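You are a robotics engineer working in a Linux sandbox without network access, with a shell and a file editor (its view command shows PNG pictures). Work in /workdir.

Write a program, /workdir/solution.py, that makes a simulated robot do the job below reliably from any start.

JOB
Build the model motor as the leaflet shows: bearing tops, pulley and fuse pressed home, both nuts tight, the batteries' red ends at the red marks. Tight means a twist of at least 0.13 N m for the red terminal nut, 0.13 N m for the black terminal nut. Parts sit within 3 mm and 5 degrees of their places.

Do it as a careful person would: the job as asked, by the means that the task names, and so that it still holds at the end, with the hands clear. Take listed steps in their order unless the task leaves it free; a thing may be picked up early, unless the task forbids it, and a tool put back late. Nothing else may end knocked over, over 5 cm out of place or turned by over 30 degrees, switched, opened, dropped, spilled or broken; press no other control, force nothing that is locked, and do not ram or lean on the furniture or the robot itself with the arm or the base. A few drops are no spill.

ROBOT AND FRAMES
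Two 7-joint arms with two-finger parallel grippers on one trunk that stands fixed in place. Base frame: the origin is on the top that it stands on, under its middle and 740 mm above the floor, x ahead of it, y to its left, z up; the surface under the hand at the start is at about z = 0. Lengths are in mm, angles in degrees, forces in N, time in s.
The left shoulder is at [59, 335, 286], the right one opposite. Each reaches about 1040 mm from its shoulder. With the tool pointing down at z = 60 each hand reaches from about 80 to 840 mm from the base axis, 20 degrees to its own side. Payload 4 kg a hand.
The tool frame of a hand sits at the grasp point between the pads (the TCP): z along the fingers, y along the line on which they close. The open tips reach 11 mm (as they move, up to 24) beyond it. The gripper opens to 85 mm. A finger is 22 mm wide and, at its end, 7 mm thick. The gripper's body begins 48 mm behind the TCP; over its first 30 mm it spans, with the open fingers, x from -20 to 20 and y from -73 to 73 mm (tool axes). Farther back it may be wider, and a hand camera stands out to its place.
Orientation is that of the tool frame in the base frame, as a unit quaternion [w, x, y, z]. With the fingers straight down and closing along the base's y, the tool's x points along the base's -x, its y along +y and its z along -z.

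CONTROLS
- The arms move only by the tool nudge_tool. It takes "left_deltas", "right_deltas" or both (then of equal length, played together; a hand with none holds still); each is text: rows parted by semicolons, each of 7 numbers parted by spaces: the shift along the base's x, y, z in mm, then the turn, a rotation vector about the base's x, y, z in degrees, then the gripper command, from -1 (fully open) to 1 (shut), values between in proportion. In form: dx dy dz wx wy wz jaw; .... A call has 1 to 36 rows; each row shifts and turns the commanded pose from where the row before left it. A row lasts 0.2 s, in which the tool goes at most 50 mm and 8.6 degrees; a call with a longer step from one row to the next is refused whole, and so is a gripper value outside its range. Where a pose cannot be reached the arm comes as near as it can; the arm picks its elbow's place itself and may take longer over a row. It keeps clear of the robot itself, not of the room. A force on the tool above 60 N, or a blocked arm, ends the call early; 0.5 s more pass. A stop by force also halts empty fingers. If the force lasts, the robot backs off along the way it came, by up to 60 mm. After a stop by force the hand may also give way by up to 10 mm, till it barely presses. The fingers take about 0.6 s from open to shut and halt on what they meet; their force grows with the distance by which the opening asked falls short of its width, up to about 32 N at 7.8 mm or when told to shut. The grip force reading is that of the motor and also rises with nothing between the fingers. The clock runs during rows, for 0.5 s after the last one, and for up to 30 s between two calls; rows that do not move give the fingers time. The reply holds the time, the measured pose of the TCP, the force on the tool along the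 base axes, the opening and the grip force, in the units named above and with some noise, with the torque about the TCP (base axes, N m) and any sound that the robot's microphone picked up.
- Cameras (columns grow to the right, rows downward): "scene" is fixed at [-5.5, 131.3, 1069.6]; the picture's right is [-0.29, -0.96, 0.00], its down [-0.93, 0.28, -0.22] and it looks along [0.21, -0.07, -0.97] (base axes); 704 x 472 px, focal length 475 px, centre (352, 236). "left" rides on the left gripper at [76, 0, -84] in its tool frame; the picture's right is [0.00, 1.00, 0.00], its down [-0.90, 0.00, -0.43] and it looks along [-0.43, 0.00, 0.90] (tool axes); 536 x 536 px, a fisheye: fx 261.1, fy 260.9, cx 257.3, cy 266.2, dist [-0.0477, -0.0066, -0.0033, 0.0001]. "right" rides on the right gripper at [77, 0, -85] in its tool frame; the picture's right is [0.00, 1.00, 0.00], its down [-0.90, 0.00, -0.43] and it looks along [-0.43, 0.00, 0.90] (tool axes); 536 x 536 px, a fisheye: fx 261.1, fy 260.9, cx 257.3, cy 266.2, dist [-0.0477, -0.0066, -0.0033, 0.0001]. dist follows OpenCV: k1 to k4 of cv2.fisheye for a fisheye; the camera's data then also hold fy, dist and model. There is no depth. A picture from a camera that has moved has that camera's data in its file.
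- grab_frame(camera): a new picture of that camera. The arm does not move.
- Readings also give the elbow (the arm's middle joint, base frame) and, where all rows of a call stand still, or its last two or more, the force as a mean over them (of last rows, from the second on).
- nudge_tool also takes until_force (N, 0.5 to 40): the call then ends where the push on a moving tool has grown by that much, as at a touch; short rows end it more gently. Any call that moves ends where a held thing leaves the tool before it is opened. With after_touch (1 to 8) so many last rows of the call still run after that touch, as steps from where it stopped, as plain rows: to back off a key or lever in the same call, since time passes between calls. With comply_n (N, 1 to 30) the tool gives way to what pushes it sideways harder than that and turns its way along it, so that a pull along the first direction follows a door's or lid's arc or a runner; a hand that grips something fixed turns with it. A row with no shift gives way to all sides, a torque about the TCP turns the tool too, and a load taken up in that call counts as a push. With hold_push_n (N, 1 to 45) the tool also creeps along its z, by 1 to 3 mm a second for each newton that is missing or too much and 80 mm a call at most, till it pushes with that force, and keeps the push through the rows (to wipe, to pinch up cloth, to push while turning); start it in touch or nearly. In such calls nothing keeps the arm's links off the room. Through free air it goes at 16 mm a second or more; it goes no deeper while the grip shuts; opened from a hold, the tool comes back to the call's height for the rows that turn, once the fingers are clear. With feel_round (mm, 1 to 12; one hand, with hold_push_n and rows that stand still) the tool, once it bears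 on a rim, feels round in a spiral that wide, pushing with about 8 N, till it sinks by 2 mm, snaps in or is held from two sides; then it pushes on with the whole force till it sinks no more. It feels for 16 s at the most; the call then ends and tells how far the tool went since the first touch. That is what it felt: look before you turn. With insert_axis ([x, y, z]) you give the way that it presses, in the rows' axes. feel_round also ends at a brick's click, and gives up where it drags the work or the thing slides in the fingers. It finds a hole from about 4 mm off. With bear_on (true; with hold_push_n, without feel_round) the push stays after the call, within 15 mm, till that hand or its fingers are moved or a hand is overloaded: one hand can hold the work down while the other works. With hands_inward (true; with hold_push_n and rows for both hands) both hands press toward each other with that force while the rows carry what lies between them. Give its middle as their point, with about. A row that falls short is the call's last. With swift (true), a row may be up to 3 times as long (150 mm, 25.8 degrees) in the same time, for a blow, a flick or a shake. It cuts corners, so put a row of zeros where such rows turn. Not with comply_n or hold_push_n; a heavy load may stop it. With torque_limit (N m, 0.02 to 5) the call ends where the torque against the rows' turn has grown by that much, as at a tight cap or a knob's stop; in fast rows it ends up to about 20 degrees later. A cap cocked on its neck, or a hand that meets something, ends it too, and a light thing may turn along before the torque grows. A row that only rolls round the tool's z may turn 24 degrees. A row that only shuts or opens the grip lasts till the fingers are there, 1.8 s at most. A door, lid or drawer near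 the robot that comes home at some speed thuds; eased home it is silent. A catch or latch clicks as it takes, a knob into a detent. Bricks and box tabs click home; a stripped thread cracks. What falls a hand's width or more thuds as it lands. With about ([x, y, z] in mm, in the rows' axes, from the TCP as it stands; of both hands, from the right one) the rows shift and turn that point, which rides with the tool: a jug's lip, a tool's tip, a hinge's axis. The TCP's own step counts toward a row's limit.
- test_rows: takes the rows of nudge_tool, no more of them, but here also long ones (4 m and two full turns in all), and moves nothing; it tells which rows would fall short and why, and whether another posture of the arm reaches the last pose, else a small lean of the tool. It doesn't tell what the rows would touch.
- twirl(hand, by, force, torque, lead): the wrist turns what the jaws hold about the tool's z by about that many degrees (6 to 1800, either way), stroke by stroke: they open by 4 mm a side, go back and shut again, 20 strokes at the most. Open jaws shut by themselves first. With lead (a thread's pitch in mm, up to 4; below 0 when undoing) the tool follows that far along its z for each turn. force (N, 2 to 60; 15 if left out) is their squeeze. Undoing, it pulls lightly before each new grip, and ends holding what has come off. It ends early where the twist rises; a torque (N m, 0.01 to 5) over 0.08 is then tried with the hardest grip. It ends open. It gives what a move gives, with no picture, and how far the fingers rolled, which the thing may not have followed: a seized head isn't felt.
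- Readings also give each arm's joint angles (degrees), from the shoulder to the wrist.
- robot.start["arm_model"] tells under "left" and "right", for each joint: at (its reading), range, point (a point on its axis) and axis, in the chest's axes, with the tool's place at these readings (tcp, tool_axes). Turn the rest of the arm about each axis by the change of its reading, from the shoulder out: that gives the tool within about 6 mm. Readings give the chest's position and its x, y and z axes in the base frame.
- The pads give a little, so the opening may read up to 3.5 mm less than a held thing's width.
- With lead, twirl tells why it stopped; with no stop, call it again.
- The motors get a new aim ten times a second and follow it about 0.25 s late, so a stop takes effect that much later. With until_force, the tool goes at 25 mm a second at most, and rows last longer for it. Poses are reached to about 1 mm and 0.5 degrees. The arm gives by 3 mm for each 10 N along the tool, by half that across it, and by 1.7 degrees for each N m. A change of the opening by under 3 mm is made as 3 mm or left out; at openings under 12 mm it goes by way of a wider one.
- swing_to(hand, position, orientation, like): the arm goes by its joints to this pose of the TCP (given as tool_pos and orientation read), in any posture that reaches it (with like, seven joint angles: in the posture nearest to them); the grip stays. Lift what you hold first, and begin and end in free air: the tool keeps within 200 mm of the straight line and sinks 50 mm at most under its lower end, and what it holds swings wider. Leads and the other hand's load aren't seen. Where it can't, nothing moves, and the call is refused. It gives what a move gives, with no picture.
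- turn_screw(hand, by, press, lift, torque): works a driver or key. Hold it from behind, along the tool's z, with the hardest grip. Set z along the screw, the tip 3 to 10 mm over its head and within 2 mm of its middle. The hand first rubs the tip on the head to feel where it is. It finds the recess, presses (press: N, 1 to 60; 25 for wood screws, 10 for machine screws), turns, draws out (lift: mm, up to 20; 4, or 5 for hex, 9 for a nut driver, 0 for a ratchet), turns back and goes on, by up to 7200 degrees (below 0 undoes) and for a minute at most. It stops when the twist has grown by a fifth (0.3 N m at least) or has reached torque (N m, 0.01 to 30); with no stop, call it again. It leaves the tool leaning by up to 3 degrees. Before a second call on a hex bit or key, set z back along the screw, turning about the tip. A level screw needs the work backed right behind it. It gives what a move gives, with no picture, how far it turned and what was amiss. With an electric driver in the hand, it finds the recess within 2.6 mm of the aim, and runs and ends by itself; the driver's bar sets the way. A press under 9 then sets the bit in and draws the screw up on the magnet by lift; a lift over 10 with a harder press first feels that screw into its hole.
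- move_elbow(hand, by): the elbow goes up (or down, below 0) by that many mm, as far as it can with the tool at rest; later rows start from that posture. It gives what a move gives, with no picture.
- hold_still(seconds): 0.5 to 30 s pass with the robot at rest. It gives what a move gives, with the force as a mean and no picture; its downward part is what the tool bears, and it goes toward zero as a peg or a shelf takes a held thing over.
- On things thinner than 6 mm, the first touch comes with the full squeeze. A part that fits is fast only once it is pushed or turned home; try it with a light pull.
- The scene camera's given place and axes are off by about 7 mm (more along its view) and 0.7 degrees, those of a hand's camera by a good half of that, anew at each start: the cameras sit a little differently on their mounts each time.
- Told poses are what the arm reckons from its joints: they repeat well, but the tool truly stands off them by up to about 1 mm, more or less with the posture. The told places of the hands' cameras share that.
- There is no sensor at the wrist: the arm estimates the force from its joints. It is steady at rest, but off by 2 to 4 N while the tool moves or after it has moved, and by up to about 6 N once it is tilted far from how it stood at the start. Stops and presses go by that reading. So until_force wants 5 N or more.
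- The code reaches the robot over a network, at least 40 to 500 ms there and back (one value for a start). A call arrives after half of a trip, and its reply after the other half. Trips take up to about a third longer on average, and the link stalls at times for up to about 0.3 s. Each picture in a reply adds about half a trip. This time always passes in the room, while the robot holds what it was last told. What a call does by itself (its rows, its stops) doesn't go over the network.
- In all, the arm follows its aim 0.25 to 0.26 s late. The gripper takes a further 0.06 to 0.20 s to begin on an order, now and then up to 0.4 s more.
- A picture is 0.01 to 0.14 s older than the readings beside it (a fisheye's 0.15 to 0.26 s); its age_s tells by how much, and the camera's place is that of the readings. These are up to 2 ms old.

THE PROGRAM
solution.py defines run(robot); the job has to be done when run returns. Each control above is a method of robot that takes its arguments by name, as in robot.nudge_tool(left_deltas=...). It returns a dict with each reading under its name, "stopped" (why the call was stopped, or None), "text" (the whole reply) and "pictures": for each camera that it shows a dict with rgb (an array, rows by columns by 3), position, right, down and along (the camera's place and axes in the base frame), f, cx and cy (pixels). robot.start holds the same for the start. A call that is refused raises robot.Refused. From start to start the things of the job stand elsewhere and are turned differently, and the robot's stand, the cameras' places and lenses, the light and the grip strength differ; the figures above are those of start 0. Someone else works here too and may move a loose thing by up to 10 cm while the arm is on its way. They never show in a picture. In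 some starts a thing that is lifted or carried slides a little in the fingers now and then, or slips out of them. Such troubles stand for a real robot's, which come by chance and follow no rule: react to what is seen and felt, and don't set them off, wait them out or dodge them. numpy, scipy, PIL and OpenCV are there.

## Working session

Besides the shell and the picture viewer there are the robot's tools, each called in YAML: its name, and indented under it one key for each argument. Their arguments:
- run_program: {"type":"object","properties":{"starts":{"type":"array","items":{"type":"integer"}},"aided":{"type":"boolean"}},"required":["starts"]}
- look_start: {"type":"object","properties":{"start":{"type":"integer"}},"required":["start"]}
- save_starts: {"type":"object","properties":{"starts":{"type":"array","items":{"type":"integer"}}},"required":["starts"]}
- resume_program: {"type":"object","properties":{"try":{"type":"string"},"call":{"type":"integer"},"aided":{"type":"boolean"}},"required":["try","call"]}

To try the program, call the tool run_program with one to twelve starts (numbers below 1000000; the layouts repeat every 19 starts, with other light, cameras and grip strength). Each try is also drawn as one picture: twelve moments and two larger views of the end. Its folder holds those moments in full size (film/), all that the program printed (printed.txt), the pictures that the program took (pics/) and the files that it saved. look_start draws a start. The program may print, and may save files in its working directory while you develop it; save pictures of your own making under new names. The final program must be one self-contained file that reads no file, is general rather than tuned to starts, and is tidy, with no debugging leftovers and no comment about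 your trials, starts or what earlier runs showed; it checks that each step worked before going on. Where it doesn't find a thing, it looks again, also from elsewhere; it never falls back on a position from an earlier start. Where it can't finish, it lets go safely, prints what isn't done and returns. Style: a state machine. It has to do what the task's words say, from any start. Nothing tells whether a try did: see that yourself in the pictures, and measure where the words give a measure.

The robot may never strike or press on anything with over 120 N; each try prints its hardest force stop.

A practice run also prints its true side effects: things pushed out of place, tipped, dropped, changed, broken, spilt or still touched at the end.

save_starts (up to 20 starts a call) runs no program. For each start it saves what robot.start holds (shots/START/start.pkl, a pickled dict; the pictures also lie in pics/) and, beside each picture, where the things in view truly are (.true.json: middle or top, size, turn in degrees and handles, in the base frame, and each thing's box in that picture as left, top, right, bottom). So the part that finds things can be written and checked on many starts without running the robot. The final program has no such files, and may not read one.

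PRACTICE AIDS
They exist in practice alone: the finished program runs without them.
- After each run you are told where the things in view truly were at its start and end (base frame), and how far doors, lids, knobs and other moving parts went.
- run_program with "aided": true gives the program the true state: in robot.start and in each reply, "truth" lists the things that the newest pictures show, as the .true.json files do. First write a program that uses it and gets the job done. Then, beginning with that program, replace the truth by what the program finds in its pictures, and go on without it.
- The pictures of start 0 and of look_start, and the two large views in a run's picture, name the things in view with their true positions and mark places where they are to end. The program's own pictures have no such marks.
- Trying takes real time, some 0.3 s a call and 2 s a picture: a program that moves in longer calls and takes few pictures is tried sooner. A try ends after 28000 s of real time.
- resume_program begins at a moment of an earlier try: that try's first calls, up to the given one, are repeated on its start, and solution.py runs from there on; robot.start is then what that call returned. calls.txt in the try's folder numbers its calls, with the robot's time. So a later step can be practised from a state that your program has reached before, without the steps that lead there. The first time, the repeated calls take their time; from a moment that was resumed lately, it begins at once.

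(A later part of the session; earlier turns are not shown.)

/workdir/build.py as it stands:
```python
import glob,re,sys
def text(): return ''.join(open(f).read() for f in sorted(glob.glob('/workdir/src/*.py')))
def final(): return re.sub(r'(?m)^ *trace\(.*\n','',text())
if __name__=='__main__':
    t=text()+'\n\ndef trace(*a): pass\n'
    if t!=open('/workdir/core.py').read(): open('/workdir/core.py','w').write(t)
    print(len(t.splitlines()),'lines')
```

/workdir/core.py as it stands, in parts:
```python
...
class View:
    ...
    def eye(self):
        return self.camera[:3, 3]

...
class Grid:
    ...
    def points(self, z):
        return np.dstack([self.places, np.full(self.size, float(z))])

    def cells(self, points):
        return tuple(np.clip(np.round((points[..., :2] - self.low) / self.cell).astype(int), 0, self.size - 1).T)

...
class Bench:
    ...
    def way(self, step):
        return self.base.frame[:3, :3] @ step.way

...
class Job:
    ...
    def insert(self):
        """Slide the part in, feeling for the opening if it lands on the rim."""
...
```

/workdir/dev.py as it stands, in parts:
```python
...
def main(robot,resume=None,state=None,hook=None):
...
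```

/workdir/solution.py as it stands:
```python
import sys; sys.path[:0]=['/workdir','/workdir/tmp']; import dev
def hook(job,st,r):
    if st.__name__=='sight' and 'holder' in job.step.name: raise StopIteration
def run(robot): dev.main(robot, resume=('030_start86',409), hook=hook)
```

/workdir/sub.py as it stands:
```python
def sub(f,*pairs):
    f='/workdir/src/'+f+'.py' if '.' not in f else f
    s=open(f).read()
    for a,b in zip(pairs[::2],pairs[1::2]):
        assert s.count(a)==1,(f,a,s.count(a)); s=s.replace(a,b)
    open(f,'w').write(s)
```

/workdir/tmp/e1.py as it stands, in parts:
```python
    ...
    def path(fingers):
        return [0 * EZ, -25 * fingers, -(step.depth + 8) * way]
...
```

```bash
cd /workdir && cat src/c_shape.py src/d_view.py
```

```text
# ---------------------------------------------------------------------------
# Solid models: unions of boxes and cylinders, with their edges and skin
# ---------------------------------------------------------------------------

def ticks(low, high, spacing):
    count = max(1, int(round((high - low) / spacing)))
    return low + (np.arange(count) + 0.5) * (high - low) / count


class Box:
    """A box between the given x, y and z bounds; its upright edges may be rounded."""

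    def __init__(self, x, y, z, colour, corner=0.0):
        self.low, self.high = np.sort(np.array([x, y, z], float), axis=1).T
        self.colour, self.corner = colour, corner

    def contains(self, points, margin=0.0):
        inside = ((points > self.low - margin) & (points < self.high + margin)).all(-1)
        if self.corner:
            out = np.maximum(self.low + self.corner - points, points - self.high + self.corner)
            inside &= np.linalg.norm(np.maximum(out[..., :2], 0), axis=-1) < self.corner + margin
        return inside

    def edges(self, spacing):
        """Rows of (point, normal of one face, normal of the other)."""
        rows, eye, ends = [], np.eye(3), (self.low, self.high)
        for a in range(2 if self.corner else 3):
            b, c = (a + 1) % 3, (a + 2) % 3
            for i, j in np.ndindex(2, 2):
                for t in ticks(self.low[a] + self.corner, self.high[a] - self.corner, spacing):
                    rows.append([eye[a] * t + eye[b] * ends[i][b] + eye[c] * ends[j][c],
                                 eye[b] * (2 * i - 1), eye[c] * (2 * j - 1)])
        if self.corner:
            middle, half = (self.low + self.high) / 2, (self.high - self.low) / 2
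            for angle in ticks(0, 2 * np.pi, np.pi / 4):
                out = np.array([np.cos(angle), np.sin(angle), 0])
                point = middle + np.sign(out) * (half - self.corner) + out * self.corner
                rows += [[point + EZ * half * side, out, EZ * side] for side in (-1, 1)]
        return rows

    def skin(self, spacing):
        """Rows of (point, normal)."""
        rows, eye = [], np.eye(3)
        for a in range(3):
            b, c = (a + 1) % 3, (a + 2) % 3
            for u in ticks(self.low[b], self.high[b], spacing):
                for v in ticks(self.low[c], self.high[c], spacing):
                    rows += [[eye[a] * end[a] + eye[b] * u + eye[c] * v, eye[a] * side]
                             for end, side in ((self.low, -1), (self.high, 1))]
        return rows


class Cylinder:
    """A cylinder along the x, y or z axis (0, 1 or 2) through a point."""

    def __init__(self, axis, span, radius, colour, through=(0, 0, 0)):
        self.axis, self.radius, self.colour = axis, radius, colour
        self.across = [(axis + 1) % 3, (axis + 2) % 3]
        self.middle = np.array(through, float)
        self.middle[axis] = np.mean(span)
        half = np.full(3, float(radius))
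        half[axis] = abs(span[1] - span[0]) / 2
        self.low, self.high = self.middle - half, self.middle + half

    def contains(self, points):
        radial = np.linalg.norm((points - self.middle)[..., self.across], axis=-1)
        along = points[..., self.axis]
        return (radial < self.radius) & (along > self.low[self.axis]) & (along < self.high[self.axis])

    def spokes(self, radius, spacing):
        angles = ticks(0, 2 * np.pi, min(spacing / radius, 0.8))
        out = np.zeros((len(angles), 3))
        out[:, self.across] = np.column_stack([np.cos(angles), np.sin(angles)])
        return out

    def faces(self):
        axis = np.eye(3)[self.axis]
        return [(self.middle + axis * (self.high - self.middle) * side, axis * side) for side in (-1, 1)]

    def edges(self, spacing):
        return [[centre + out * self.radius, out, normal]
                for centre, normal in self.faces() for out in self.spokes(self.radius, spacing)]

    def skin(self, spacing):
        axis = np.eye(3)[self.axis]
        rows = [[self.middle + axis * (t - self.middle[self.axis]) + out * self.radius, out]
                for t in ticks(self.low[self.axis], self.high[self.axis], spacing)
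                for out in self.spokes(self.radius, spacing)]
        return rows + [[centre + out * radius, normal] for centre, normal in self.faces()
                       for radius in ticks(0, self.radius, spacing)
                       for out in self.spokes(radius, spacing)]

    def flanks(self, eye, spacing):
        """Points and normals on the two lines where sight from the eye grazes the cylinder."""
        axis = np.eye(3)[self.axis]
        toward = (eye - self.middle) * (1 - axis)
        cosine = min(self.radius / max(np.linalg.norm(toward), 1e-6), 1.0)
        toward = unit(toward)
        sideways = np.cross(axis, toward) * np.sqrt(1 - cosine ** 2)
        along = ticks(self.low[self.axis], self.high[self.axis], spacing) - self.middle[self.axis]
        normals = np.repeat([cosine * toward + sideways, cosine * toward - sideways], len(along), 0)
        return self.middle + np.tile(along, 2)[:, None] * axis + self.radius * normals, normals


def walls(centre, inner, thickness, z, colour):
    """The four walls round a rectangular pocket."""
    (x, y), a, b = centre, inner[0] / 2, inner[1] / 2
    t = thickness
    return ([Box((x + s * a, x + s * (a + t)), (y - b, y + b), z, colour) for s in (-1, 1)]
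            + [Box((x - a - t, x + a + t), (y + s * b, y + s * (b + t)), z, colour) for s in (-1, 1)])


def disc(centre, radius, normal, colour):
    """A round patch on a face: a printed dot or the mouth of a hole."""
    axis = int(np.argmax(np.abs(normal)))
    return Cylinder(axis, (centre[axis], centre[axis] + 0.04 * normal[axis]), radius, colour, centre)


class Shape:
    """A union of solids, with sample points on its edges and on its skin."""

    def __init__(self, solids, spacing=2.0):
        self.solids, self.spacing = solids, spacing
        self.colours = np.array([s.colour for s in solids])
        self.bounds = np.array([[s.low, s.high] for s in solids])
        self.low, self.high = self.bounds[:, 0].min(0), self.bounds[:, 1].max(0)
        self.middle = (self.low + self.high) / 2
        self.radius = float(np.linalg.norm(self.high - self.middle))

    def owner(self, points):
        """Index of the solid that holds each point, or -1."""
        found = np.full(points.shape[:-1], -1)
        for i, solid in enumerate(self.solids):
            found[solid.contains(points)] = i
        return found

    @cached_property
    def edges(self):
        """Points where the union has a crease or changes colour, tangents, and ways out."""
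        rows = [s.edges(self.spacing) for s in self.solids]
        index = np.repeat(np.arange(len(rows)), [len(r) for r in rows])
        point, first, second = np.array(sum(rows, [])).transpose(1, 0, 2)
        a, b, c = (self.owner(point + 0.1 * side) for side in (first - second, second - first, first + second))
        convex = (a < 0) & (b < 0) & (c < 0)
        concave = (c >= 0) & ((a < 0) != (b < 0))
        seam = (c < 0) & ((a < 0) != (b < 0)) & (self.colours[np.maximum(a, b)] != self.colours[index])
        free = (first + second) * (c < 0)[:, None] + (first - second) * ((a < 0) * 1 - (b < 0))[:, None]
        keep = convex | concave | seam
        return point[keep], np.cross(first, second)[keep], unit(free)[keep]

    @cached_property
    def skin(self):
        """Points on the surface, their normals and their colours."""
        rows = [s.skin(1.5 * self.spacing) for s in self.solids]
        point, normal = np.array(sum(rows, [])).transpose(1, 0, 2)
        under = self.owner(point - 0.01 * normal)
        keep = (self.owner(point + 0.01 * normal) < 0) & (under >= 0)
        return point[keep], normal[keep], self.colours[under[keep]]

    @cached_property
    def cloud(self):
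        return np.vstack([self.edges[0], self.skin[0]])

    def entries(self, eye, way, margin=0.0):
        """For rays eye + t * way: the t at which each enters each solid (inf if it does not),
        and the axis of the flat face that it enters by (3 for a cylinder's side)."""
        way = np.where(np.abs(way) < 1e-9, 1e-9, way)
        near, far = [], []
        for k in range(3):
            a = (self.bounds[:, 0, k] - margin - eye[k]) / way[:, k, None]
            b = (self.bounds[:, 1, k] + margin - eye[k]) / way[:, k, None]
            near.append(np.minimum(a, b))
            far.append(np.maximum(a, b))
        enter = np.maximum(np.maximum(near[0], near[1]), near[2])
        leave = np.minimum(np.minimum(far[0], far[1]), far[2])
        face = np.where(enter == near[0], 0, np.where(enter == near[1], 1, 2))
        for i, s in enumerate(self.solids):
            if isinstance(s, Cylinder):
                start, flat = (eye - s.middle)[s.across], way[:, s.across]
                square = (flat ** 2).sum(1)
                nearest = -(flat @ start) / square
                half = np.sqrt(np.maximum(nearest ** 2 - (start @ start - (s.radius + margin) ** 2) / square, 0))
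                face[nearest - half > enter[:, i], i] = 3
                enter[:, i] = np.maximum(enter[:, i], nearest - half)
                leave[:, i] = np.minimum(leave[:, i], nearest + half)
            elif s.corner:
                inside = eye + way * (enter[:, i] + 0.3 * np.minimum(leave[:, i] - enter[:, i], 0.005))[:, None]
                middle = eye + way * ((enter[:, i] + leave[:, i]) / 2)[:, None]
                leave[~(s.contains(inside, margin) | s.contains(middle, margin)), i] = -1
        return np.where((enter < leave) & (leave > 0), enter, np.inf), face

    def hides(self, eye, points, margin=0.0):
        """Which points are hidden from the eye by this shape, grown by a margin."""
        return self.entries(eye, points - eye, margin)[0].min(1) < 1

    def cast(self, eye, points):
        """Colour and normal of the surface seen in the direction of each point ('' for none)."""
        way = points - eye
        enter, face = self.entries(eye, way)
        rows, first = np.arange(len(way)), enter.argmin(1)
        enter, face = enter[rows, first], face[rows, first]
        hit = np.isfinite(enter)
        normal = -np.sign(way) * np.vstack([np.eye(3), np.zeros(3)])[face]
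        for i, s in enumerate(self.solids):
            side = hit & (first == i) & (face == 3)
            if side.any():
                normal[side] = unit((eye + enter[side, None] * way[side] - s.middle) * (np.arange(3) != s.axis))
        return np.where(hit, self.colours[first], ""), normal

    def outline(self, eye):
        """The edge samples seen from the eye: points, tangents and directions across the edge."""
        point, tangent, free = ([v] for v in self.edges)
        for s in self.solids:
            if isinstance(s, Cylinder):
                flank, normal = s.flanks(eye, self.spacing)
                point.append(flank)
                free.append(normal)
                tangent.append(np.tile(np.eye(3)[s.axis], (len(flank), 1)))
        point, free, tangent = map(np.concatenate, (point, free, tangent))
        seen = ~self.hides(eye, point + 0.1 * free)
        point, free, tangent = point[seen], free[seen], tangent[seen]
        across = unit(np.cross(tangent, point - eye))
        return point, tangent, across * np.where((across * free).sum(1) < 0, -1.0, 1.0)[:, None]


# ---------------------------------------------------------------------------
# Pictures, and fitting a shape's pose to the edges in them
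# ---------------------------------------------------------------------------

SHINY = {"metal", "steel", "core", "brass", "hole"}

# Each material: boxes of hue (degrees), saturation and brightness (1 is the picture's median).
ANY = (-99, 399)
COPPER = (10, 35), (0.42, 2), (0.15, 9)
STEEL = [(ANY, (-1, 0.08), ANY), (ANY, (-1, 0.45), (-1, 0.6))]
COLOURS = {
    "red": [((-20, 14), (0.3, 2), (0.12, 9))],
    "sleeve": [((0, 22), (0.3, 2), (0.15, 9))],
    "copper": [COPPER],
    "orange": [((17, 43), (0.3, 2), (0.55, 9))],
    "brown": [((8, 50), (0.14, 0.6), (-1, 1.05))],
    "yellow": [((38, 72), (0.24, 2), (0.6, 9))],
    "brass": [((38, 72), (0.26, 2), (0.2, 9))],
    "green": [((135, 178), (0.3, 2), (0.1, 9))],
    "blue": [((211, 240), (0.4, 2), (0.1, 9))],
    "cream": [((15, 80), (0.04, 0.33), (0.7, 9)), (ANY, (-1, 0.12), (1.2, 9))],
    "white": [((-10, 90), (-1, 0.25), (0.4, 9)), (ANY, (-1, 0.07), (1.1, 9)), (ANY, (-1, 0.13), (1.4, 9))],
    "dark": [(ANY, (-1, 0.38), (-1, 0.45)), (ANY, (-1, 0.06), (-1, 0.85))],
    "table": [((190, 225), (0.06, 0.4), (0.3, 9))],
    "steel": STEEL,
    "core": STEEL + [COPPER],
}


def sample(image, pixels):
    """Bilinear look-up of an image at an array of pixel positions."""
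    flat = pixels.reshape(-1, 2).astype(np.float32)
    padded = np.resize(flat, (len(flat) // 256 + 1, 256, 2))
    values = cv2.remap(image, padded, None, cv2.INTER_LINEAR, borderMode=cv2.BORDER_REPLICATE)
    values = values.reshape(-1, *image.shape[2:])[:len(flat)]
    return values.reshape(*pixels.shape[:-1], *image.shape[2:])


def camera_pose(picture):
    directions = np.column_stack([picture["right"], picture["down"], picture["along"]])
    return pose(picture["position"], Rotation.from_matrix(directions).as_matrix())


class Lens:
    """How a camera really sits, as against what the robot tells."""

    def __init__(self):
        self.correction = np.eye(4)


class View:
    """One picture, with the camera's pose and the things that may block its sight."""

    def __init__(self, picture, lens, blockers=()):
        self.rgb = np.array(picture["rgb"], np.uint8)
        self.told, self.lens, self.blockers = camera_pose(picture), lens, blockers
        self.focal = np.array([picture["f"], picture.get("fy", picture["f"])], float)
        self.centre = np.array([picture["cx"], picture["cy"]], float)
        self.fisheye = picture.get("model") == "fisheye"
        self.maps = {}
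        self.bend = np.append(np.array(picture.get("dist", np.zeros(4)), float)[::-1], 1.0)

    @property
    @lru_cache(6)
    def image(self):
        return self.rgb.astype(np.float32)

    @property
    def camera(self):
        return self.told @ self.lens.correction

    @property
    def eye(self):
        return self.camera[:3, 3]

    @cached_property
    def tones(self):
        """Hue, saturation and relative brightness of each pixel; burnt-out pixels count as bright and grey."""
        height, width = self.rgb.shape[:2]
        grey = self.image[int(0.82 * height):int(0.93 * height), int(0.41 * width):int(0.56 * width)].mean((0, 1))
        balanced = (self.image + 3) * (grey[1] / grey) ** (0.6 * self.fisheye)
        hue, saturation, value = cv2.split(cv2.cvtColor(balanced, cv2.COLOR_RGB2HSV))
        usual = np.median(value[self.clear > 0.5])
        burnt = np.clip((self.image.min(2) - 225) / 20, 0, 1)
        brightness = np.maximum(value / usual, 1.4 * burnt)
        return np.array([(hue + 60) % 360 - 60, saturation * (1 - burnt), brightness], np.float16)

    @cached_property
    def clear(self):
        """1 for the pixels that show the room, 0 for those that show the hand or nothing."""
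        height, width = self.rgb.shape[:2]
        pixels = np.dstack(np.meshgrid(np.arange(2, width, 4), np.arange(2, height, 4))).astype(float)
        seen = self.sees(self.eye + 400 * self.rays(pixels.reshape(-1, 2))).reshape(pixels.shape[:2])
        return cv2.resize(cv2.erode(seen.astype(np.float32), np.ones((3, 3))), (width, height))

    def likeness(self, colour):
        """How much each pixel looks like a material, from 0 to 1; unseen pixels are undecided."""
        if colour not in self.maps:
            tones = self.tones.astype(np.float32)
            like = np.max([np.prod([np.clip(np.minimum(tone - low, high - tone) / softness + 0.5, 0, 1)
                                    for tone, (low, high), softness in zip(tones, box, (8, 0.08, 0.25))], 0)
                           for box in COLOURS[colour]], 0)
            self.maps[colour] = np.uint8(255 * (like * self.clear + 0.3 * (1 - self.clear)))
        return self.maps[colour] / np.float32(255)

    @property
    def roughness(self):
        """How sharply the picture changes at each pixel: small on the bare table and tray floors."""
        level = np.log(cv2.GaussianBlur(self.image, None, 1.0) + 15)
        return np.hypot(*(cv2.Sobel(level, -1, d, 1 - d) / 8 for d in (0, 1))).max(2)

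    def project(self, points):
        local = apply(inverse(self.camera), points)
        if not self.fisheye:
            return self.centre + self.focal * local[..., :2] / np.maximum(local[..., 2:], 1e-6)
        radius = np.maximum(np.hypot(local[..., :1], local[..., 1:2]), 1e-9)
        angle = np.minimum(np.arctan2(radius, local[..., 2:]), 1.5)
        return self.centre + self.focal * local[..., :2] * angle * np.polyval(self.bend, angle ** 2) / radius

    def rays(self, pixels):
        flat = (np.asarray(pixels, float) - self.centre) / self.focal
        if not self.fisheye:
            return unit(np.concatenate([flat, np.ones_like(flat[..., :1])], -1)) @ self.camera[:3, :3].T
        bent = np.maximum(np.linalg.norm(flat, axis=-1, keepdims=True), 1e-9)
        angle = bent
        for _ in range(6):
            angle = np.minimum(bent / np.polyval(self.bend, angle ** 2), 1.5)
        return np.concatenate([flat * np.sin(angle) / bent, np.cos(angle)], -1) @ self.camera[:3, :3].T

    def at_height(self, pixels, z):
        rays = self.rays(pixels)
        return self.eye + rays * ((z - self.eye[2]) / np.minimum(rays[..., 2:], -1e-3))

    def in_picture(self, pixels, border=8):
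        size = np.array(self.rgb.shape[1::-1])
        inside = ((pixels > border) & (pixels < size - 1 - border)).all(-1)
        if self.fisheye:
            inside &= np.linalg.norm(pixels - self.centre, axis=-1) < 0.49 * size[0] - border
        return inside

    def sees(self, points, others=()):
        """Which points are in the picture and not behind a blocker or one of the others."""
        seen = self.in_picture(self.project(points))
        for shape, frame, margin in [*self.blockers, *others]:
            back = inverse(frame)
            eye, local = apply(back, self.eye), apply(back, points)
            aside = np.linalg.norm(np.cross(unit(local - eye), shape.middle - eye), axis=1)
            doubtful = seen & (aside < shape.radius + 2 * margin)
            if doubtful.any():
                seen[doubtful] = ~shape.hides(eye, local[doubtful], margin)
        return seen


def find_edges(image, pixels, normals, expected, reach):
    """Look along each normal for the nearest strong change in the expected direction of colour.

    Gives its offset in pixels and its strength."""
    steps = np.arange(-reach - 1.5, reach + 1.6, 0.5)
    along = np.column_stack([-normals[:, 1], normals[:, 0]])
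    line = pixels[:, None] + steps[:, None] * normals[:, None]
    profile = sum(sample(image, line + k * along[:, None]) for k in (-1, 0, 1)) / 3
    profile = (profile * expected[:, None]).sum(2)
    rise = np.maximum(profile[:, 4:] + profile[:, 3:-1] - profile[:, 1:-3] - profile[:, :-4], 0) / 3
    before, here, after = rise[:, :-2], rise[:, 1:-1], rise[:, 2:]
    offsets = steps[3:-3]
    merit = np.where((here >= before) & (here > after), np.sqrt(here), 0) / (1 + (offsets / reach) ** 2)
    rows, best = np.arange(len(pixels)), merit.argmax(1)
    before, here, after = before[rows, best], here[rows, best], after[rows, best]
    fine = 0.25 * (before - after) / np.minimum(before - 2 * here + after, -1e-6)
    return offsets[best] + np.clip(fine, -0.5, 0.5), np.where(merit[rows, best] > 0, here, 0)


def shade(normals, frame):
    """Rough brightness of faces that are lit from above."""
    return 0.58 + 0.42 * np.maximum(normals @ frame[2, :3], -0.3)


class Contour:
    """The edges and faces of a shape that one view should show at about a given pose."""

    def __init__(self, shape, frame, view, others=()):
        eye = apply(inverse(frame), view.eye)
        point, tangent, across = shape.outline(eye)
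        keep = view.sees(apply(frame, point + 0.6 * across), others)
        self.view, self.point, self.tangent, self.across = view, point[keep], tangent[keep], across[keep]
        self.sides = [shape.cast(eye, self.point + s * self.across) for s in (-0.3, 0.3)]
        skin, normal, _ = shape.skin
        facing = (unit(eye - skin) * normal).sum(1) > 0.2
        facing[facing] = ~shape.hides(eye, (skin + 0.1 * normal)[facing])
        facing[facing] = view.sees(apply(frame, skin[facing]), others)
        self.skin, self.skin_normal, self.skin_colour = (v[facing] for v in shape.skin)

    def place(self, frame):
        """Points in space, their pixels, the normals in the picture, and the pixels that each
        point moves along its normal for a shift along x, y and z."""
        points = apply(frame, self.point)
        pixels = self.view.project(points)
        rates = (self.view.project(points[:, None] + 0.1 * np.eye(3)) - pixels[:, None]) / 0.1
        along, across = (np.einsum("nk,nkp->np", v @ frame[:3, :3].T, rates) for v in (self.tangent, self.across))
        normals = unit(np.column_stack([-along[:, 1], along[:, 0]]))
        normals *= np.where((normals * across).sum(1) < 0, -1.0, 1.0)[:, None]
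        return points, pixels, normals, np.einsum("nkp,np->nk", rates, normals)

    def contrast(self, frame, pixels, normals, reach):
        """The change of colour to be expected across each edge.

        Matt faces take the colour that the picture shows for their material, shaded by their
        slope; holes are darker; background and shiny faces are read from beside the edge."""
        image = self.view.image
        seen = sample(image, self.view.project(apply(frame, self.skin))) / shade(self.skin_normal, frame)[:, None]
        materials = {name: np.median(seen[self.skin_colour == name], axis=0)
                     for name in set(self.skin_colour) - SHINY}
        tones = []
        for sign, (colour, normal) in zip((-1, 1), self.sides):
            tone = sample(image, pixels + sign * (1 + reach) * normals)
            for name, material in materials.items():
                tone[colour == name] = material * shade(normal[colour == name], frame)[:, None]
            tones.append(tone)
        for (colour, _), tone, other in zip(self.sides, tones, tones[::-1]):
            tone[colour == "hole"] = 0.45 * other[colour == "hole"]
        return tones[1] - tones[0]

    def measure(self, frame, pivot, reach):
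        """For each edge sample: how it moves with the pose, with a spread of bright into dark and
        with a swelling of the shape; then its offset, its weight, and how plain it should be."""
        points, pixels, normals, rates = self.place(frame)
        contrast = self.contrast(frame, pixels, normals, reach)
        offsets, strength = find_edges(self.view.image, pixels, normals, unit(contrast), reach)
        expected = np.clip(np.linalg.norm(contrast, axis=1) / 30 - 0.3, 0, 1)
        jacobian = np.column_stack([rates, np.cross(points - pivot, rates),
                                    np.tanh(2 * unit(contrast).sum(1)), self.sides[1][0] == ""])
        weights = expected * np.clip(strength / 15 - 0.15, 0, 1)
        return jacobian, offsets, weights, np.maximum(expected, 0.4 * jacobian[:, 7])


Fit = namedtuple("Fit", "frame support contours")


def fit(shape, frame, views, spread, reaches, others=(), prior=None, basis=np.eye(3)):
    """Move a shape onto the edges that the views show.

    spread holds three shifts and three turns, along and about the axes of basis, by which the
    pose may well differ from the prior; reaches are the search widths in pixels, round by round.
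    support tells what share of the expected edges was found."""
    prior = frame if prior is None else prior
    contours = [c for c in (Contour(shape, frame, v, others) for v in views) if len(c.point) > 5]
    if not contours:
        return Fit(frame, 0.0, contours)
    both = np.kron(np.eye(2), basis)
    stiffness = np.diag(np.full(8, 15.0))
    stiffness[:6, :6] = both @ np.diag(np.r_[spread[:3], np.radians(spread[3:])] ** -2.0) @ both.T
    for reach in reaches:
        pivot = apply(frame, shape.middle)
        jacobian, offsets, weights, expected = map(
            np.concatenate, zip(*(c.measure(frame, pivot, reach) for c in contours)))
        home = np.r_[apply(prior, shape.middle) - pivot, np.radians(rotvec(prior[:3, :3] @ frame[:3, :3].T)), 0, 0]
        step, misses = np.zeros(8), offsets
        for softness in (1.0, 0.6, 0.4, 0.3, 0.25, 0.25):
            weighted = jacobian.T * weights / (1 + (misses / (softness * reach)) ** 2)
            step = np.linalg.solve(weighted @ jacobian + stiffness, weighted @ offsets + stiffness @ home)
            misses = offsets - jacobian @ step
        frame = pose(pivot) @ twist(step[:6]) @ pose(-pivot) @ frame
    support = (np.minimum(2 * weights, expected) * np.exp(-misses ** 2)).sum() / (expected.sum() + 3)
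    return Fit(frame, float(support), contours)


def is_borne_out(found):
    """Whether a fit has enough of its edges, and its lit faces, if they show, have their own colours."""
    likeness = []
    for contour in found.contours:
        lit = contour.skin_normal @ found.frame[2, :3] > 0.5
        pixels = contour.view.project(apply(found.frame, contour.skin))
        for name in set(contour.skin_colour[lit]) & set(COLOURS):
            likeness += list(sample(contour.view.likeness(name), pixels[lit & (contour.skin_colour == name)]))
    trace('colour', len(likeness), likeness and round(float(np.mean(likeness)), 2), round(found.support, 2))
    return found.support > 0.4 and (len(likeness) < 50 or np.mean(likeness) > 0.25)
```

```bash
cd /workdir && python - <<'E'
from sub import sub
sub('f_search', """            drawn[self.grid.cells((view.eye + way * (self.height - view.eye[2]) / way[:, 2:])[order])] = self.labels[order]
""", """            flat = view.eye + way * (self.height - view.eye[2]) / way[:, 2:]
            drawn[self.grid.cells(flat[order])] = self.labels[order]
""")
sub('i_bench', """        merit = np.where(room > 8, np.minimum(room, 45) - np.hypot(points[..., 0] - 300, 0.4 * points[..., 1]) / 6, -np.inf)
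""", """        remoteness = np.hypot(points[..., 0] - 300, 0.4 * points[..., 1])
        merit = np.where(room > 8, np.minimum(room, 45) - remoteness / 6, -np.inf)
""")
E
./py tmp/lint.py
cat > fin <<'E'
#!/bin/sh
cd /workdir && python -c "
import build; open('solution.py','w').write(build.final())" && python -c "import solution" && md5sum solution.py
E
cat > stub <<'E'
#!/bin/sh
cd /workdir && python build.py && printf "import sys; sys.path.insert(0,'/workdir'); import dev\ndef run(robot): dev.main(robot)\n" > solution.py
E
chmod +x fin stub; ./fin; cp solution.py tmp/final_v1.py
(nohup sh -c 'for i in $(seq 1 200); do echo $(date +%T) $(free -m | sed -n 2p); sleep 30; done' > tmp/mem.log 2>&1 &)
```

```text
CHK 2051 print(f"{name}: {trouble}")
CHK 2545 print("Not done: " + ", ".join(undone) if undone else "The motor is built.")
UNUSED def press
UNUSED def pinch
UNUSED def tighten
2550
1725f5d3483b143c77269c553abdf85d  solution.py
```

run_program:
  starts: [114,115,116,117,118,119,120,121]

```text
start 114: the program ran to its end; ended at 2584 s after 1185 calls; force stops 0; side effects: none; picture: runs/035_start114/film.png
truly, at the start (base frame, mm): motor base middle [277.0, 32.0, 34.0], turned -24.0 degrees; steel yoke middle [440.0, 236.0, 28.0], turned 170.0 degrees; red magnet middle [365.0, 330.0, 20.0], turned -158.0 degrees; blue magnet middle [319.0, 303.0, 20.0], turned -94.0 degrees; bearing post middle [404.0, 378.0, 31.0], turned 50.0 degrees; bearing post middle [384.0, -174.0, 31.0], turned 109.0 degrees; wound armature middle [443.0, -232.0, 29.0], turned -98.0 degrees; brush holder middle [283.0, -160.0, 29.0], turned -90.0 degrees; brush holder middle [387.0, -380.0, 9.0], turned -9.0 degrees; fat green battery middle [127.0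, 194.0, 13.0], turned -99.0 degrees; fat green battery middle [264.0, 236.0, 18.0], turned -92.0 degrees; bearing top middle [359.0, 275.0, 11.0], turned 49.0 degrees; bearing top middle [372.0, -219.0, 11.0], turned -152.0 degrees; orange pulley middle [375.0, -285.0, 12.0], turned -90.0 degrees; red terminal nut middle [313.0, -364.0, 9.0], turned 9.0 degrees; black terminal nut middle [186.0, -280.0, 9.0], turned -27.0 degrees
truly, at the end (base frame, mm): motor base middle [278.0, 34.0, 34.0], turned -24.0 degrees; steel yoke middle [266.0, 67.0, 37.0], turned -23.0 degrees; red magnet middle [278.0, 93.0, 58.0], turned 157.0 degrees; blue magnet middle [255.0, 42.0, 58.0], turned -24.0 degrees; bearing post middle [345.0, 33.0, 41.0], turned -24.0 degrees; bearing post middle [232.0, 83.0, 41.0], turned 156.0 degrees; wound armature middle [294.0, 55.0, 58.0], turned -26.0 degrees; brush holder middle [328.0, 69.0, 38.0], turned -25.0 degrees; brush holder middle [307.0, 21.0, 38.0], turned 156.0 degrees; fat green battery middle [252.0, -10.0, 27.0], turned -23.0 degrees; fat green battery middle [194.0, 13.0, 27.0], turned -24.0 degrees; bearing top middle [232.0, 83.0, 68.0], turned -24.0 degrees; bearing top middle [345.0, 33.0, 68.0], turned 156.0 degrees; orange pulley middle [361.0, 26.0, 58.0], turned -114.0 degrees; red terminal nut middle [332.0, 78.0, 69.0], turned 149.0 degrees; black terminal nut middle [303.0, 12.0, 69.0], turned 24.0 degrees
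black nut: the fingers did not close on the part
The motor is built.

start 115: the program ran to its end; ended at 2474 s after 1151 calls; force stops 0; side effects: none; picture: runs/035_start115/film.png
truly, at the start (base frame, mm): motor base middle [270.0, 41.0, 34.0], turned 167.0 degrees; steel yoke middle [434.0, 219.0, 28.0], turned -90.0 degrees; red magnet middle [305.0, 206.0, 20.0], turned -69.0 degrees; blue magnet middle [389.0, 372.0, 20.0], turned -5.0 degrees; bearing post middle [478.0, 273.0, 31.0], turned 84.0 degrees; bearing post middle [392.0, -223.0, 31.0], turned -109.0 degrees; wound armature middle [443.0, -232.0, 29.0], turned -97.0 degrees; brush holder middle [283.0, -160.0, 29.0], turned -90.0 degrees; brush holder middle [290.0, -329.0, 29.0], turned -18.0 degrees; fat green battery middle [83.0, 217.0, 13.0], turned 107.0 degrees; fat green battery middle [148.0, 254.0, 13.0], turned -8.0 degrees; bearing top middle [339.0, 263.0, 11.0], turned 150.0 degrees; bearing top middle [394.0, -169.0, 11.0], turned -85.0 degrees; orange pulley middle [389.0, -318.0, 12.0], turned 75.0 degrees; red terminal nut middle [310.0, -275.0, 12.0], turned -90.0 degrees; black terminal nut middle [239.0, -246.0, 12.0], turned 160.0 degrees
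truly, at the end (base frame, mm): motor base middle [268.0, 44.0, 34.0], turned 166.0 degrees; steel yoke middle [285.0, 13.0, 37.0], turned 166.0 degrees; red magnet middle [278.0, -14.0, 58.0], turned -14.0 degrees; blue magnet middle [291.0, 40.0, 58.0], turned -14.0 degrees; bearing post middle [202.0, 34.0, 41.0], turned 166.0 degrees; bearing post middle [322.0, 4.0, 41.0], turned 166.0 degrees; wound armature middle [255.0, 21.0, 58.0], turned 159.0 degrees; brush holder middle [225.0, 1.0, 38.0], turned 163.0 degrees; brush holder middle [237.0, 52.0, 38.0], turned -16.0 degrees; fat green battery middle [287.0, 92.0, 27.0], turned 166.0 degrees; fat green battery middle [345.0, 79.0, 27.0], turned 166.0 degrees; bearing top middle [322.0, 4.0, 68.0], turned -14.0 degrees; bearing top middle [202.0, 34.0, 68.0], turned -14.0 degrees; orange pulley middle [184.0, 38.0, 58.0], turned 76.0 degrees; red terminal nut middle [222.0, -8.0, 69.0], turned -9.0 degrees; black terminal nut middle [239.0, 62.0, 69.0], turned -139.0 degrees
yoke: the part is not where it was
yoke: the part has not been found
The motor is built.

start 116: the program ran to its end; ended at 1361 s after 604 calls; force stops 0; side effects: none; picture: runs/035_start116/film.png
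truly, at the start (base frame, mm): motor base middle [209.0, 58.0, 34.0], turned -13.0 degrees; steel yoke middle [383.0, 278.0, 28.0], turned -90.0 degrees; red magnet middle [446.0, 462.0, 15.0], turned 175.0 degrees; blue magnet middle [270.0, 270.0, 20.0], turned 62.0 degrees; bearing post middle [357.0, 431.0, 31.0], turned 90.0 degrees; bearing post middle [329.0, -141.0, 31.0], turned 89.0 degrees; wound armature middle [393.0, -182.0, 29.0], turned -97.0 degrees; brush holder middle [233.0, -110.0, 29.0], turned -90.0 degrees; brush holder middle [233.0, -165.0, 29.0], turned -90.0 degrees; fat green battery middle [225.0, 375.0, 18.0], turned -90.0 degrees; fat green battery middle [68.0, 239.0, 13.0], turned 158.0 degrees; bearing top middle [301.0, 353.0, 11.0], turned -48.0 degrees; bearing top middle [281.0, -190.0, 11.0], turned 79.0 degrees; orange pulley middle [307.0, -252.0, 12.0], turned 21.0 degrees; red terminal nut middle [257.0, -301.0, 7.0], turned 93.0 degrees; black terminal nut middle [45.0, -228.0, 7.0], turned -8.0 degrees
truly, at the end (base frame, mm): motor base middle [209.0, 58.0, 34.0], turned -13.0 degrees; steel yoke middle [190.0, 84.0, 39.0], turned 167.0 degrees; red magnet middle [197.0, 113.0, 59.0], turned -13.0 degrees; blue magnet middle [184.0, 54.0, 68.0], turned -13.0 degrees; bearing post middle [383.0, 4.0, 26.0], turned -88.0 degrees; bearing post middle [329.0, -141.0, 31.0], turned 89.0 degrees; wound armature middle [393.0, -182.0, 29.0], turned -97.0 degrees; brush holder middle [233.0, -110.0, 29.0], turned -90.0 degrees; brush holder middle [233.0, -165.0, 29.0], turned -90.0 degrees; fat green battery middle [225.0, 375.0, 18.0], turned -90.0 degrees; fat green battery middle [68.0, 239.0, 13.0], turned 158.0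 degrees; bearing top middle [301.0, 353.0, 11.0], turned -48.0 degrees; bearing top middle [281.0, -190.0, 11.0], turned 79.0 degrees; orange pulley middle [307.0, -252.0, 12.0], turned 21.0 degrees; red terminal nut middle [257.0, -301.0, 7.0], turned 93.0 degrees; black terminal nut middle [45.0, -228.0, 7.0], turned -8.0 degrees
red magnet: the part is not in its seat
red magnet: the right arm fell 8 mm short
blue magnet: the part is not in its seat
blue magnet: the part is not in its seat
blue magnet: there is no way to take the part
blue magnet: there is no way to take the part
blue magnet: there is no way to take the part
blue magnet: there is no way to take the part
blue magnet: the fingers did not close on the part
blue magnet: the fingers did not close on the part
blue magnet: the fingers did not close on the part
blue magnet: there is no way to take the part
Not done: blue magnet, rear post, front post, armature, rear bearing top, front bearing top, pulley, red side brush holder, black side brush holder, red nut, black nut, fuse, rear battery, front battery

start 117: the program ran to its end; ended at 2726 s after 1337 calls; force stops 0; side effects: none; picture: runs/035_start117/film.png
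truly, at the start (base frame, mm): motor base middle [336.0, -259.0, 34.0], turned -10.0 degrees; steel yoke middle [433.0, -72.0, 28.0], turned -90.0 degrees; red magnet middle [462.0, -14.0, 20.0], turned 11.0 degrees; blue magnet middle [471.0, 77.0, 20.0], turned -151.0 degrees; bearing post middle [292.0, -8.0, 31.0], turned -81.0 degrees; bearing post middle [385.0, -396.0, 26.0], turned -67.0 degrees; wound armature middle [443.0, -532.0, 29.0], turned -97.0 degrees; brush holder middle [283.0, -460.0, 29.0], turned -90.0 degrees; brush holder middle [283.0, -515.0, 29.0], turned -90.0 degrees; fat green battery middle [127.0, -105.0, 13.0], turned -71.0 degrees; fat green battery middle [275.0, -62.0, 18.0], turned -90.0 degrees; bearing top middle [314.0, -64.0, 11.0], turned 19.0 degrees; bearing top middle [374.0, -540.0, 11.0], turned -134.0 degrees; orange pulley middle [363.0, -617.0, 12.0], turned -23.0 degrees; red terminal nut middle [310.0, -575.0, 12.0], turned -90.0 degrees; black terminal nut middle [91.0, -570.0, 7.0], turned -168.0 degrees
truly, at the end (base frame, mm): motor base middle [336.0, -266.0, 34.0], turned -12.0 degrees; steel yoke middle [318.0, -235.0, 37.0], turned 168.0 degrees; red magnet middle [324.0, -208.0, 58.0], turned 168.0 degrees; blue magnet middle [312.0, -262.0, 58.0], turned 168.0 degrees; bearing post middle [281.0, -227.0, 41.0], turned -12.0 degrees; bearing post middle [402.0, -253.0, 41.0], turned 168.0 degrees; wound armature middle [348.0, -242.0, 58.0], turned -17.0 degrees; brush holder middle [368.0, -273.0, 38.0], turned 166.0 degrees; brush holder middle [379.0, -221.0, 38.0], turned -12.0 degrees; fat green battery middle [260.0, -302.0, 27.0], turned -13.0 degrees; fat green battery middle [319.0,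 -317.0, 27.0], turned -12.0 degrees; bearing top middle [281.0, -227.0, 68.0], turned 168.0 degrees; bearing top middle [402.0, -253.0, 68.0], turned 168.0 degrees; orange pulley middle [419.0, -257.0, 58.0], turned 78.0 degrees; red terminal nut middle [381.0, -212.0, 69.0], turned -168.0 degrees; black terminal nut middle [365.0, -282.0, 69.0], turned -8.0 degrees
red magnet: the left arm was stopped in row 4 (left hand): the held thing left the tool; the commanded pose is now the measured one
fuse: the part is not in its seat
fuse: the part is not in its seat
fuse: the part is not in its seat
The motor is built.

start 118: the program ran to its end; ended at 2380 s after 968 calls; force stops 0; side effects: none; picture: runs/035_start118/film.png
truly, at the start (base frame, mm): motor base middle [217.0, -11.0, 34.0], turned -175.0 degrees; steel yoke middle [383.0, 178.0, 28.0], turned -90.0 degrees; red magnet middle [263.0, 271.0, 20.0], turned 87.0 degrees; blue magnet middle [302.0, 329.0, 20.0], turned -121.0 degrees; bearing post middle [297.0, 170.0, 32.0], turned -90.0 degrees; bearing post middle [344.0, -274.0, 31.0], turned -167.0 degrees; wound armature middle [393.0, -282.0, 29.0], turned -98.0 degrees; brush holder middle [395.0, -159.0, 24.0], turned -99.0 degrees; brush holder middle [249.0, -396.0, 24.0], turned 128.0 degrees; fat green battery middle [99.0, 184.0, 13.0], turned 68.0 degrees; fat green battery middle [184.0, 266.0, 18.0], turned 72.0 degrees; bearing top middle [300.0, 251.0, 11.0], turned 71.0 degrees; bearing top middle [300.0, -247.0, 11.0], turned 138.0 degrees; orange pulley middle [308.0, -370.0, 12.0], turned 99.0 degrees; red terminal nut middle [260.0, -325.0, 12.0], turned -90.0 degrees; black terminal nut middle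 [143.0, -333.0, 9.0], turned 90.0 degrees
truly, at the end (base frame, mm): motor base middle [215.0, -9.0, 34.0], turned -176.0 degrees; steel yoke middle [241.0, -33.0, 37.0], turned 4.0 degrees; red magnet middle [243.0, -61.0, 58.0], turned 4.0 degrees; blue magnet middle [239.0, -6.0, 58.0], turned 4.0 degrees; bearing post middle [155.0, -39.0, 41.0], turned -176.0 degrees; bearing post middle [279.0, -31.0, 41.0], turned 4.0 degrees; wound armature middle [211.0, -35.0, 58.0], turned -174.0 degrees; brush holder middle [187.0, -64.0, 38.0], turned -177.0 degrees; brush holder middle [183.0, -11.0, 38.0], turned 5.0 degrees; fat green battery middle [279.0, 49.0, 27.0], turned -176.0 degrees; fat green battery middle [217.0, 44.0, 27.0], turned -176.0 degrees; bearing top middle [279.0, -31.0, 68.0], turned 4.0 degrees; bearing top middle [155.0, -39.0, 68.0], turned -176.0 degrees; orange pulley middle [138.0, -40.0, 58.0], turned -86.0 degrees; red terminal nut middle [188.0, -73.0, 69.0], turned -111.0 degrees; black terminal nut middle [183.0, -2.0, 69.0], turned 135.0 degrees
black nut: the fingers did not close on the part
The motor is built.

start 119: the program ran to its end; ended at 2205 s after 948 calls; force stops 0; side effects: none; picture: runs/035_start119/film.png
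truly, at the start (base frame, mm): motor base middle [282.0, 55.0, 34.0], turned -178.0 degrees; steel yoke middle [433.0, 228.0, 28.0], turned -90.0 degrees; red magnet middle [443.0, 168.0, 15.0], turned 170.0 degrees; blue magnet middle [330.0, 300.0, 20.0], turned -6.0 degrees; bearing post middle [404.0, 280.0, 31.0], turned 25.0 degrees; bearing post middle [303.0, -93.0, 26.0], turned 51.0 degrees; wound armature middle [443.0, -232.0, 29.0], turned -96.0 degrees; brush holder middle [283.0, -160.0, 29.0], turned -90.0 degrees; brush holder middle [283.0, -215.0, 29.0], turned -90.0 degrees; fat green battery middle [243.0, 374.0, 18.0], turned 145.0 degrees; fat green battery middle [242.0, 211.0, 18.0], turned -62.0 degrees; bearing top middle [313.0, 227.0, 11.0], turned 15.0 degrees; bearing top middle [356.0, -201.0, 11.0], turned -37.0 degrees; orange pulley middle [375.0, -319.0, 12.0], turned -36.0 degrees; red terminal nut middle [310.0, -275.0, 12.0], turned -90.0 degrees; black terminal nut middle [104.0, -261.0, 7.0], turned 40.0 degrees
truly, at the end (base frame, mm): motor base middle [281.0, 59.0, 34.0], turned -180.0 degrees; steel yoke middle [305.0, 33.0, 37.0], turned 0.0 degrees; red magnet middle [305.0, 5.0, 58.0], turned 0.0 degrees; blue magnet middle [305.0, 61.0, 58.0], turned -180.0 degrees; bearing post middle [219.0, 33.0, 41.0], turned 0.0 degrees; bearing post middle [343.0, 33.0, 41.0], turned 0.0 degrees; wound armature middle [275.0, 33.0, 58.0], turned 177.0 degrees; brush holder middle [249.0, 60.0, 38.0], turned 0.0 degrees; brush holder middle [249.0, 7.0, 38.0], turned 178.0 degrees; fat green battery middle [286.0, 110.0, 27.0], turned -180.0 degrees; fat green battery middle [347.0, 113.0, 27.0], turned 180.0 degrees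; bearing top middle [343.0, 33.0, 68.0], turned 0.0 degrees; bearing top middle [219.0, 33.0, 68.0], turned 0.0 degrees; orange pulley middle [202.0, 33.0, 58.0], turned -90.0 degrees; red terminal nut middle [249.0, -3.0, 69.0], turned -141.0 degrees; black terminal nut middle [249.0, 69.0, 69.0], turned 42.0 degrees
fuse: the fingers did not close on the part
The motor is built.

start 120: the program ran to its end; ended at 2585 s after 977 calls; force stops 0; side effects: none; picture: runs/035_start120/film.png
truly, at the start (base frame, mm): motor base middle [219.0, -5.0, 34.0], turned -30.0 degrees; steel yoke middle [383.0, 178.0, 28.0], turned -90.0 degrees; red magnet middle [390.0, 295.0, 20.0], turned 96.0 degrees; blue magnet middle [424.0, 273.0, 20.0], turned 79.0 degrees; bearing post middle [251.0, 286.0, 31.0], turned 163.0 degrees; bearing post middle [334.0, -95.0, 7.0], turned -100.0 degrees; wound armature middle [393.0, -282.0, 29.0], turned -82.0 degrees; brush holder middle [233.0, -210.0, 29.0], turned -90.0 degrees; brush holder middle [350.0, -396.0, 24.0], turned 132.0 degrees; fat green battery middle [67.0, 170.0, 13.0], turned 179.0 degrees; fat green battery middle [43.0, 231.0, 13.0], turned 44.0 degrees; bearing top middle [277.0, 234.0, 11.0], turned 132.0 degrees; bearing top middle [297.0, -262.0, 11.0], turned -90.0 degrees; orange pulley middle [325.0, -335.0, 12.0], turned -90.0 degrees; red terminal nut middle [255.0, -377.0, 12.0], turned 68.0 degrees; black terminal nut middle [210.0, -431.0, 9.0], turned 144.0 degrees
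truly, at the end (base frame, mm): motor base middle [220.0, -3.0, 34.0], turned -29.0 degrees; steel yoke middle [212.0, 31.0, 37.0], turned 151.0 degrees; red magnet middle [225.0, 55.0, 58.0], turned 151.0 degrees; blue magnet middle [199.0, 6.0, 58.0], turned 151.0 degrees; bearing post middle [179.0, 50.0, 41.0], turned 151.0 degrees; bearing post middle [287.0, -10.0, 41.0], turned -29.0 degrees; wound armature middle [240.0, 16.0, 58.0], turned -30.0 degrees; brush holder middle [273.0, 28.0, 38.0], turned -30.0 degrees; brush holder middle [248.0, -18.0, 38.0], turned 151.0 degrees; fat green battery middle [135.0, -17.0, 27.0], turned -29.0 degrees; fat green battery middle [192.0, -44.0, 27.0], turned -28.0 degrees; bearing top middle [179.0, 50.0, 68.0], turned -28.0 degrees; bearing top middle [287.0, -10.0, 68.0], turned -29.0 degrees; orange pulley middle [303.0, -19.0, 58.0], turned 61.0 degrees; red terminal nut middle [278.0, 36.0, 69.0], turned 136.0 degrees; black terminal nut middle [244.0, -27.0, 69.0], turned 130.0 degrees
The motor is built.

start 121: the program ran to its end; ended at 2070 s after 958 calls; force stops 0; side effects: none; picture: runs/035_start121/film.png
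truly, at the start (base frame, mm): motor base middle [283.0, -94.0, 34.0], turned 173.0 degrees; steel yoke middle [395.0, 142.0, 28.0], turned 172.0 degrees; red magnet middle [333.0, 286.0, 20.0], turned -1.0 degrees; blue magnet middle [335.0, 249.0, 20.0], turned -124.0 degrees; bearing post middle [440.0, 234.0, 31.0], turned 151.0 degrees; bearing post middle [384.0, -329.0, 31.0], turned 97.0 degrees; wound armature middle [443.0, -332.0, 29.0], turned -95.0 degrees; brush holder middle [284.0, -260.0, 29.0], turned -90.0 degrees; brush holder middle [284.0, -315.0, 29.0], turned -90.0 degrees; fat green battery middle [244.0, 274.0, 18.0], turned 91.0 degrees; fat green battery middle [235.0, 136.0, 18.0], turned -107.0 degrees; bearing top middle [327.0, 148.0, 11.0], turned -3.0 degrees; bearing top middle [398.0, -267.0, 11.0], turned 17.0 degrees; orange pulley middle [352.0, -396.0, 12.0], turned 9.0 degrees; red terminal nut middle [299.0, -372.0, 12.0], turned 24.0 degrees; black terminal nut middle [226.0, -332.0, 13.0], turned -90.0 degrees
truly, at the end (base frame, mm): motor base middle [282.0, -97.0, 34.0], turned 172.0 degrees; steel yoke middle [302.0, -126.0, 37.0], turned -8.0 degrees; red magnet middle [298.0, -153.0, 58.0], turned 172.0 degrees; blue magnet middle [306.0, -98.0, 58.0], turned 171.0 degrees; bearing post middle [340.0, -131.0, 41.0], turned -8.0 degrees; bearing post middle [217.0, -114.0, 41.0], turned 172.0 degrees; wound armature middle [271.0, -121.0, 58.0], turned 169.0 degrees; brush holder middle [243.0, -144.0, 38.0], turned 174.0 degrees; brush holder middle [250.0, -92.0, 38.0], turned -8.0 degrees; fat green battery middle [294.0, -45.0, 27.0], turned 172.0 degrees; fat green battery middle [356.0, -54.0, 27.0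], turned 172.0 degrees; bearing top middle [217.0, -114.0, 68.0], turned 172.0 degrees; bearing top middle [340.0, -131.0, 68.0], turned 172.0 degrees; orange pulley middle [199.0, -111.0, 58.0], turned -98.0 degrees; red terminal nut middle [242.0, -154.0, 69.0], turned -72.0 degrees; black terminal nut middle [252.0, -82.0, 69.0], turned -39.0 degrees
pulley: the right arm was stopped in row 4 (right hand): the held thing left the tool; the commanded pose is now the measured one
The motor is built.
```

```bash
cd /workdir; sort -k4 -n tmp/mem.log | tail -2; ls runs/035_start116 runs/035_start116/pics | head -120; head -c 1500 runs/035_start116/calls.txt
```

```text
23:16:44 Mem: 3984 2533 1133 13 603 1451
23:18:14 Mem: 3984 2533 1152 13 584 1450
runs/035_start116:
calls.txt
film
film.png
pics
printed.txt
solution.py

runs/035_start116/pics:
000_left.json
000_left.png
000_right.json
000_right.png
000_scene.json
000_scene.png
007_right.json
007_right.png
010_right.json
010_right.png
017_left.json
017_left.png
021_left.json
021_left.png
024_left.json
024_left.png
031_right.json
031_right.png
036_right.json
036_right.png
042_right.json
042_right.png
050_right.json
050_right.png
056_right.json
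056_right.png
062_right.json
062_right.png
070_left.json
070_left.png
076_left.json
076_left.png
082_left.json
082_left.png
088_left.json
088_left.png
096_left.json
096_left.png
102_left.json
102_left.png
108_left.json
108_left.png
113_left.json
113_left.png
119_left.json
119_left.png
124_left.json
124_left.png
130_left.json
130_left.png
138_right.json
138_right.png
145_right.json
145_right.png
151_right.json
151_right.png
157_right.json
157_right.png
160_right.json
160_right.png
171_right.json
171_right.png
175_right.json
175_right.png
181_left.json
181_left.png
187_right.json
187_right.png
192_left.json
192_left.png
199_left.json
199_left.png
205_left.json
205_left.png
211_left.json
211_left.png
214_left.json
214_left.png
218_left.json
218_left.png
222_left.json
222_left.png
230_left.json
230_left.png
233_left.json
233_left.png
237_left.json
237_left.png
240_left.json
240_left.png
246_right.json
246_right.png
252_right.json
252_right.png
258_right.json
258_right.png
264_right.json
264_right.png
268_right.json
268_right.png
275_right.json
275_right.png
286_right.json
286_right.png
294_left.json
294_left.png
300_left.json
300_left.png
306_left.json
306_left.png
309_left.json
1 5.3 s swing_to
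2 9.3 s swing_to
3 12.3 s swing_to
4 13.3 s hold_still
5 13.4 s grab_frame
6 15.4 s swing_to
7 16.4 s hold_still
8 16.5 s grab_frame
9 19.7 s swing_to
10 23.0 s swing_to
11 27.5 s swing_to
12 28.6 s hold_still
13 28.7 s grab_frame
14 32.4 s swing_to
15 33.5 s hold_still
16 33.6 s grab_frame
17 35.5 s swing_to
18 36.6 s hold_still
19 36.7 s grab_frame
20 39.9 s swing_to
21 43.0 s swing_to
22 47.5 s swing_to
23 48.6 s hold_still
24 48.7 s grab_frame
25 53.6 s swing_to
26 54.4 s nudge_tool
27 55.4 s hold_still
28 55.5 s grab_frame
29 56.4 s nudge_tool
30 59.6 s swing_to
31 60.4 s nudge_tool
32 61.5 s hold_still
33 61.5 s grab_frame
34 62.5 s nudge_tool
35 66.0 s swing_to
36 71.1 s swing_to
37 71.9 s nudge_tool
38 72.9 s hold_still
39 73.0 s grab_frame
40 74.0 s nudge_tool
41 79.5 s swing_to
42 80.3 s nudge_tool
43 81.4 s hold_still
44 81.5 s grab_frame
45 82.4 s nudge_tool
46 84.6 s swing_to
47 85.6 s nudge_tool
48 86.7 s hold_still
49 86.7 s grab_frame
50 88.2 s nudge_tool
51 96.3 s swing_to
52 100.5 s swing_to
53 101.2 s nudge_tool
54 102.3 s hold_still
55 102.4 s grab_frame
56 103.3 s nudge_tool
57 109.0 s swing_to
58 109.7 s nudge_tool
59 110.8 s hold_still
60 110.9 s grab_frame
61 111.8 s nudge_tool
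62 117.4 s swing_to
63 118.4 s nudge_tool
64 119.5 s hold_still
65 119.5 s grab_frame
66 120.4 s nudge_tool
67 123.2 s swing_to
68 124.1 s nudge_tool
69 125.2 s hold_still
70 125.3 s grab_frame
71 126.5 s nudge_tool
72 132.8 s swing_to
73 139.2 s swing_to
74 140
```

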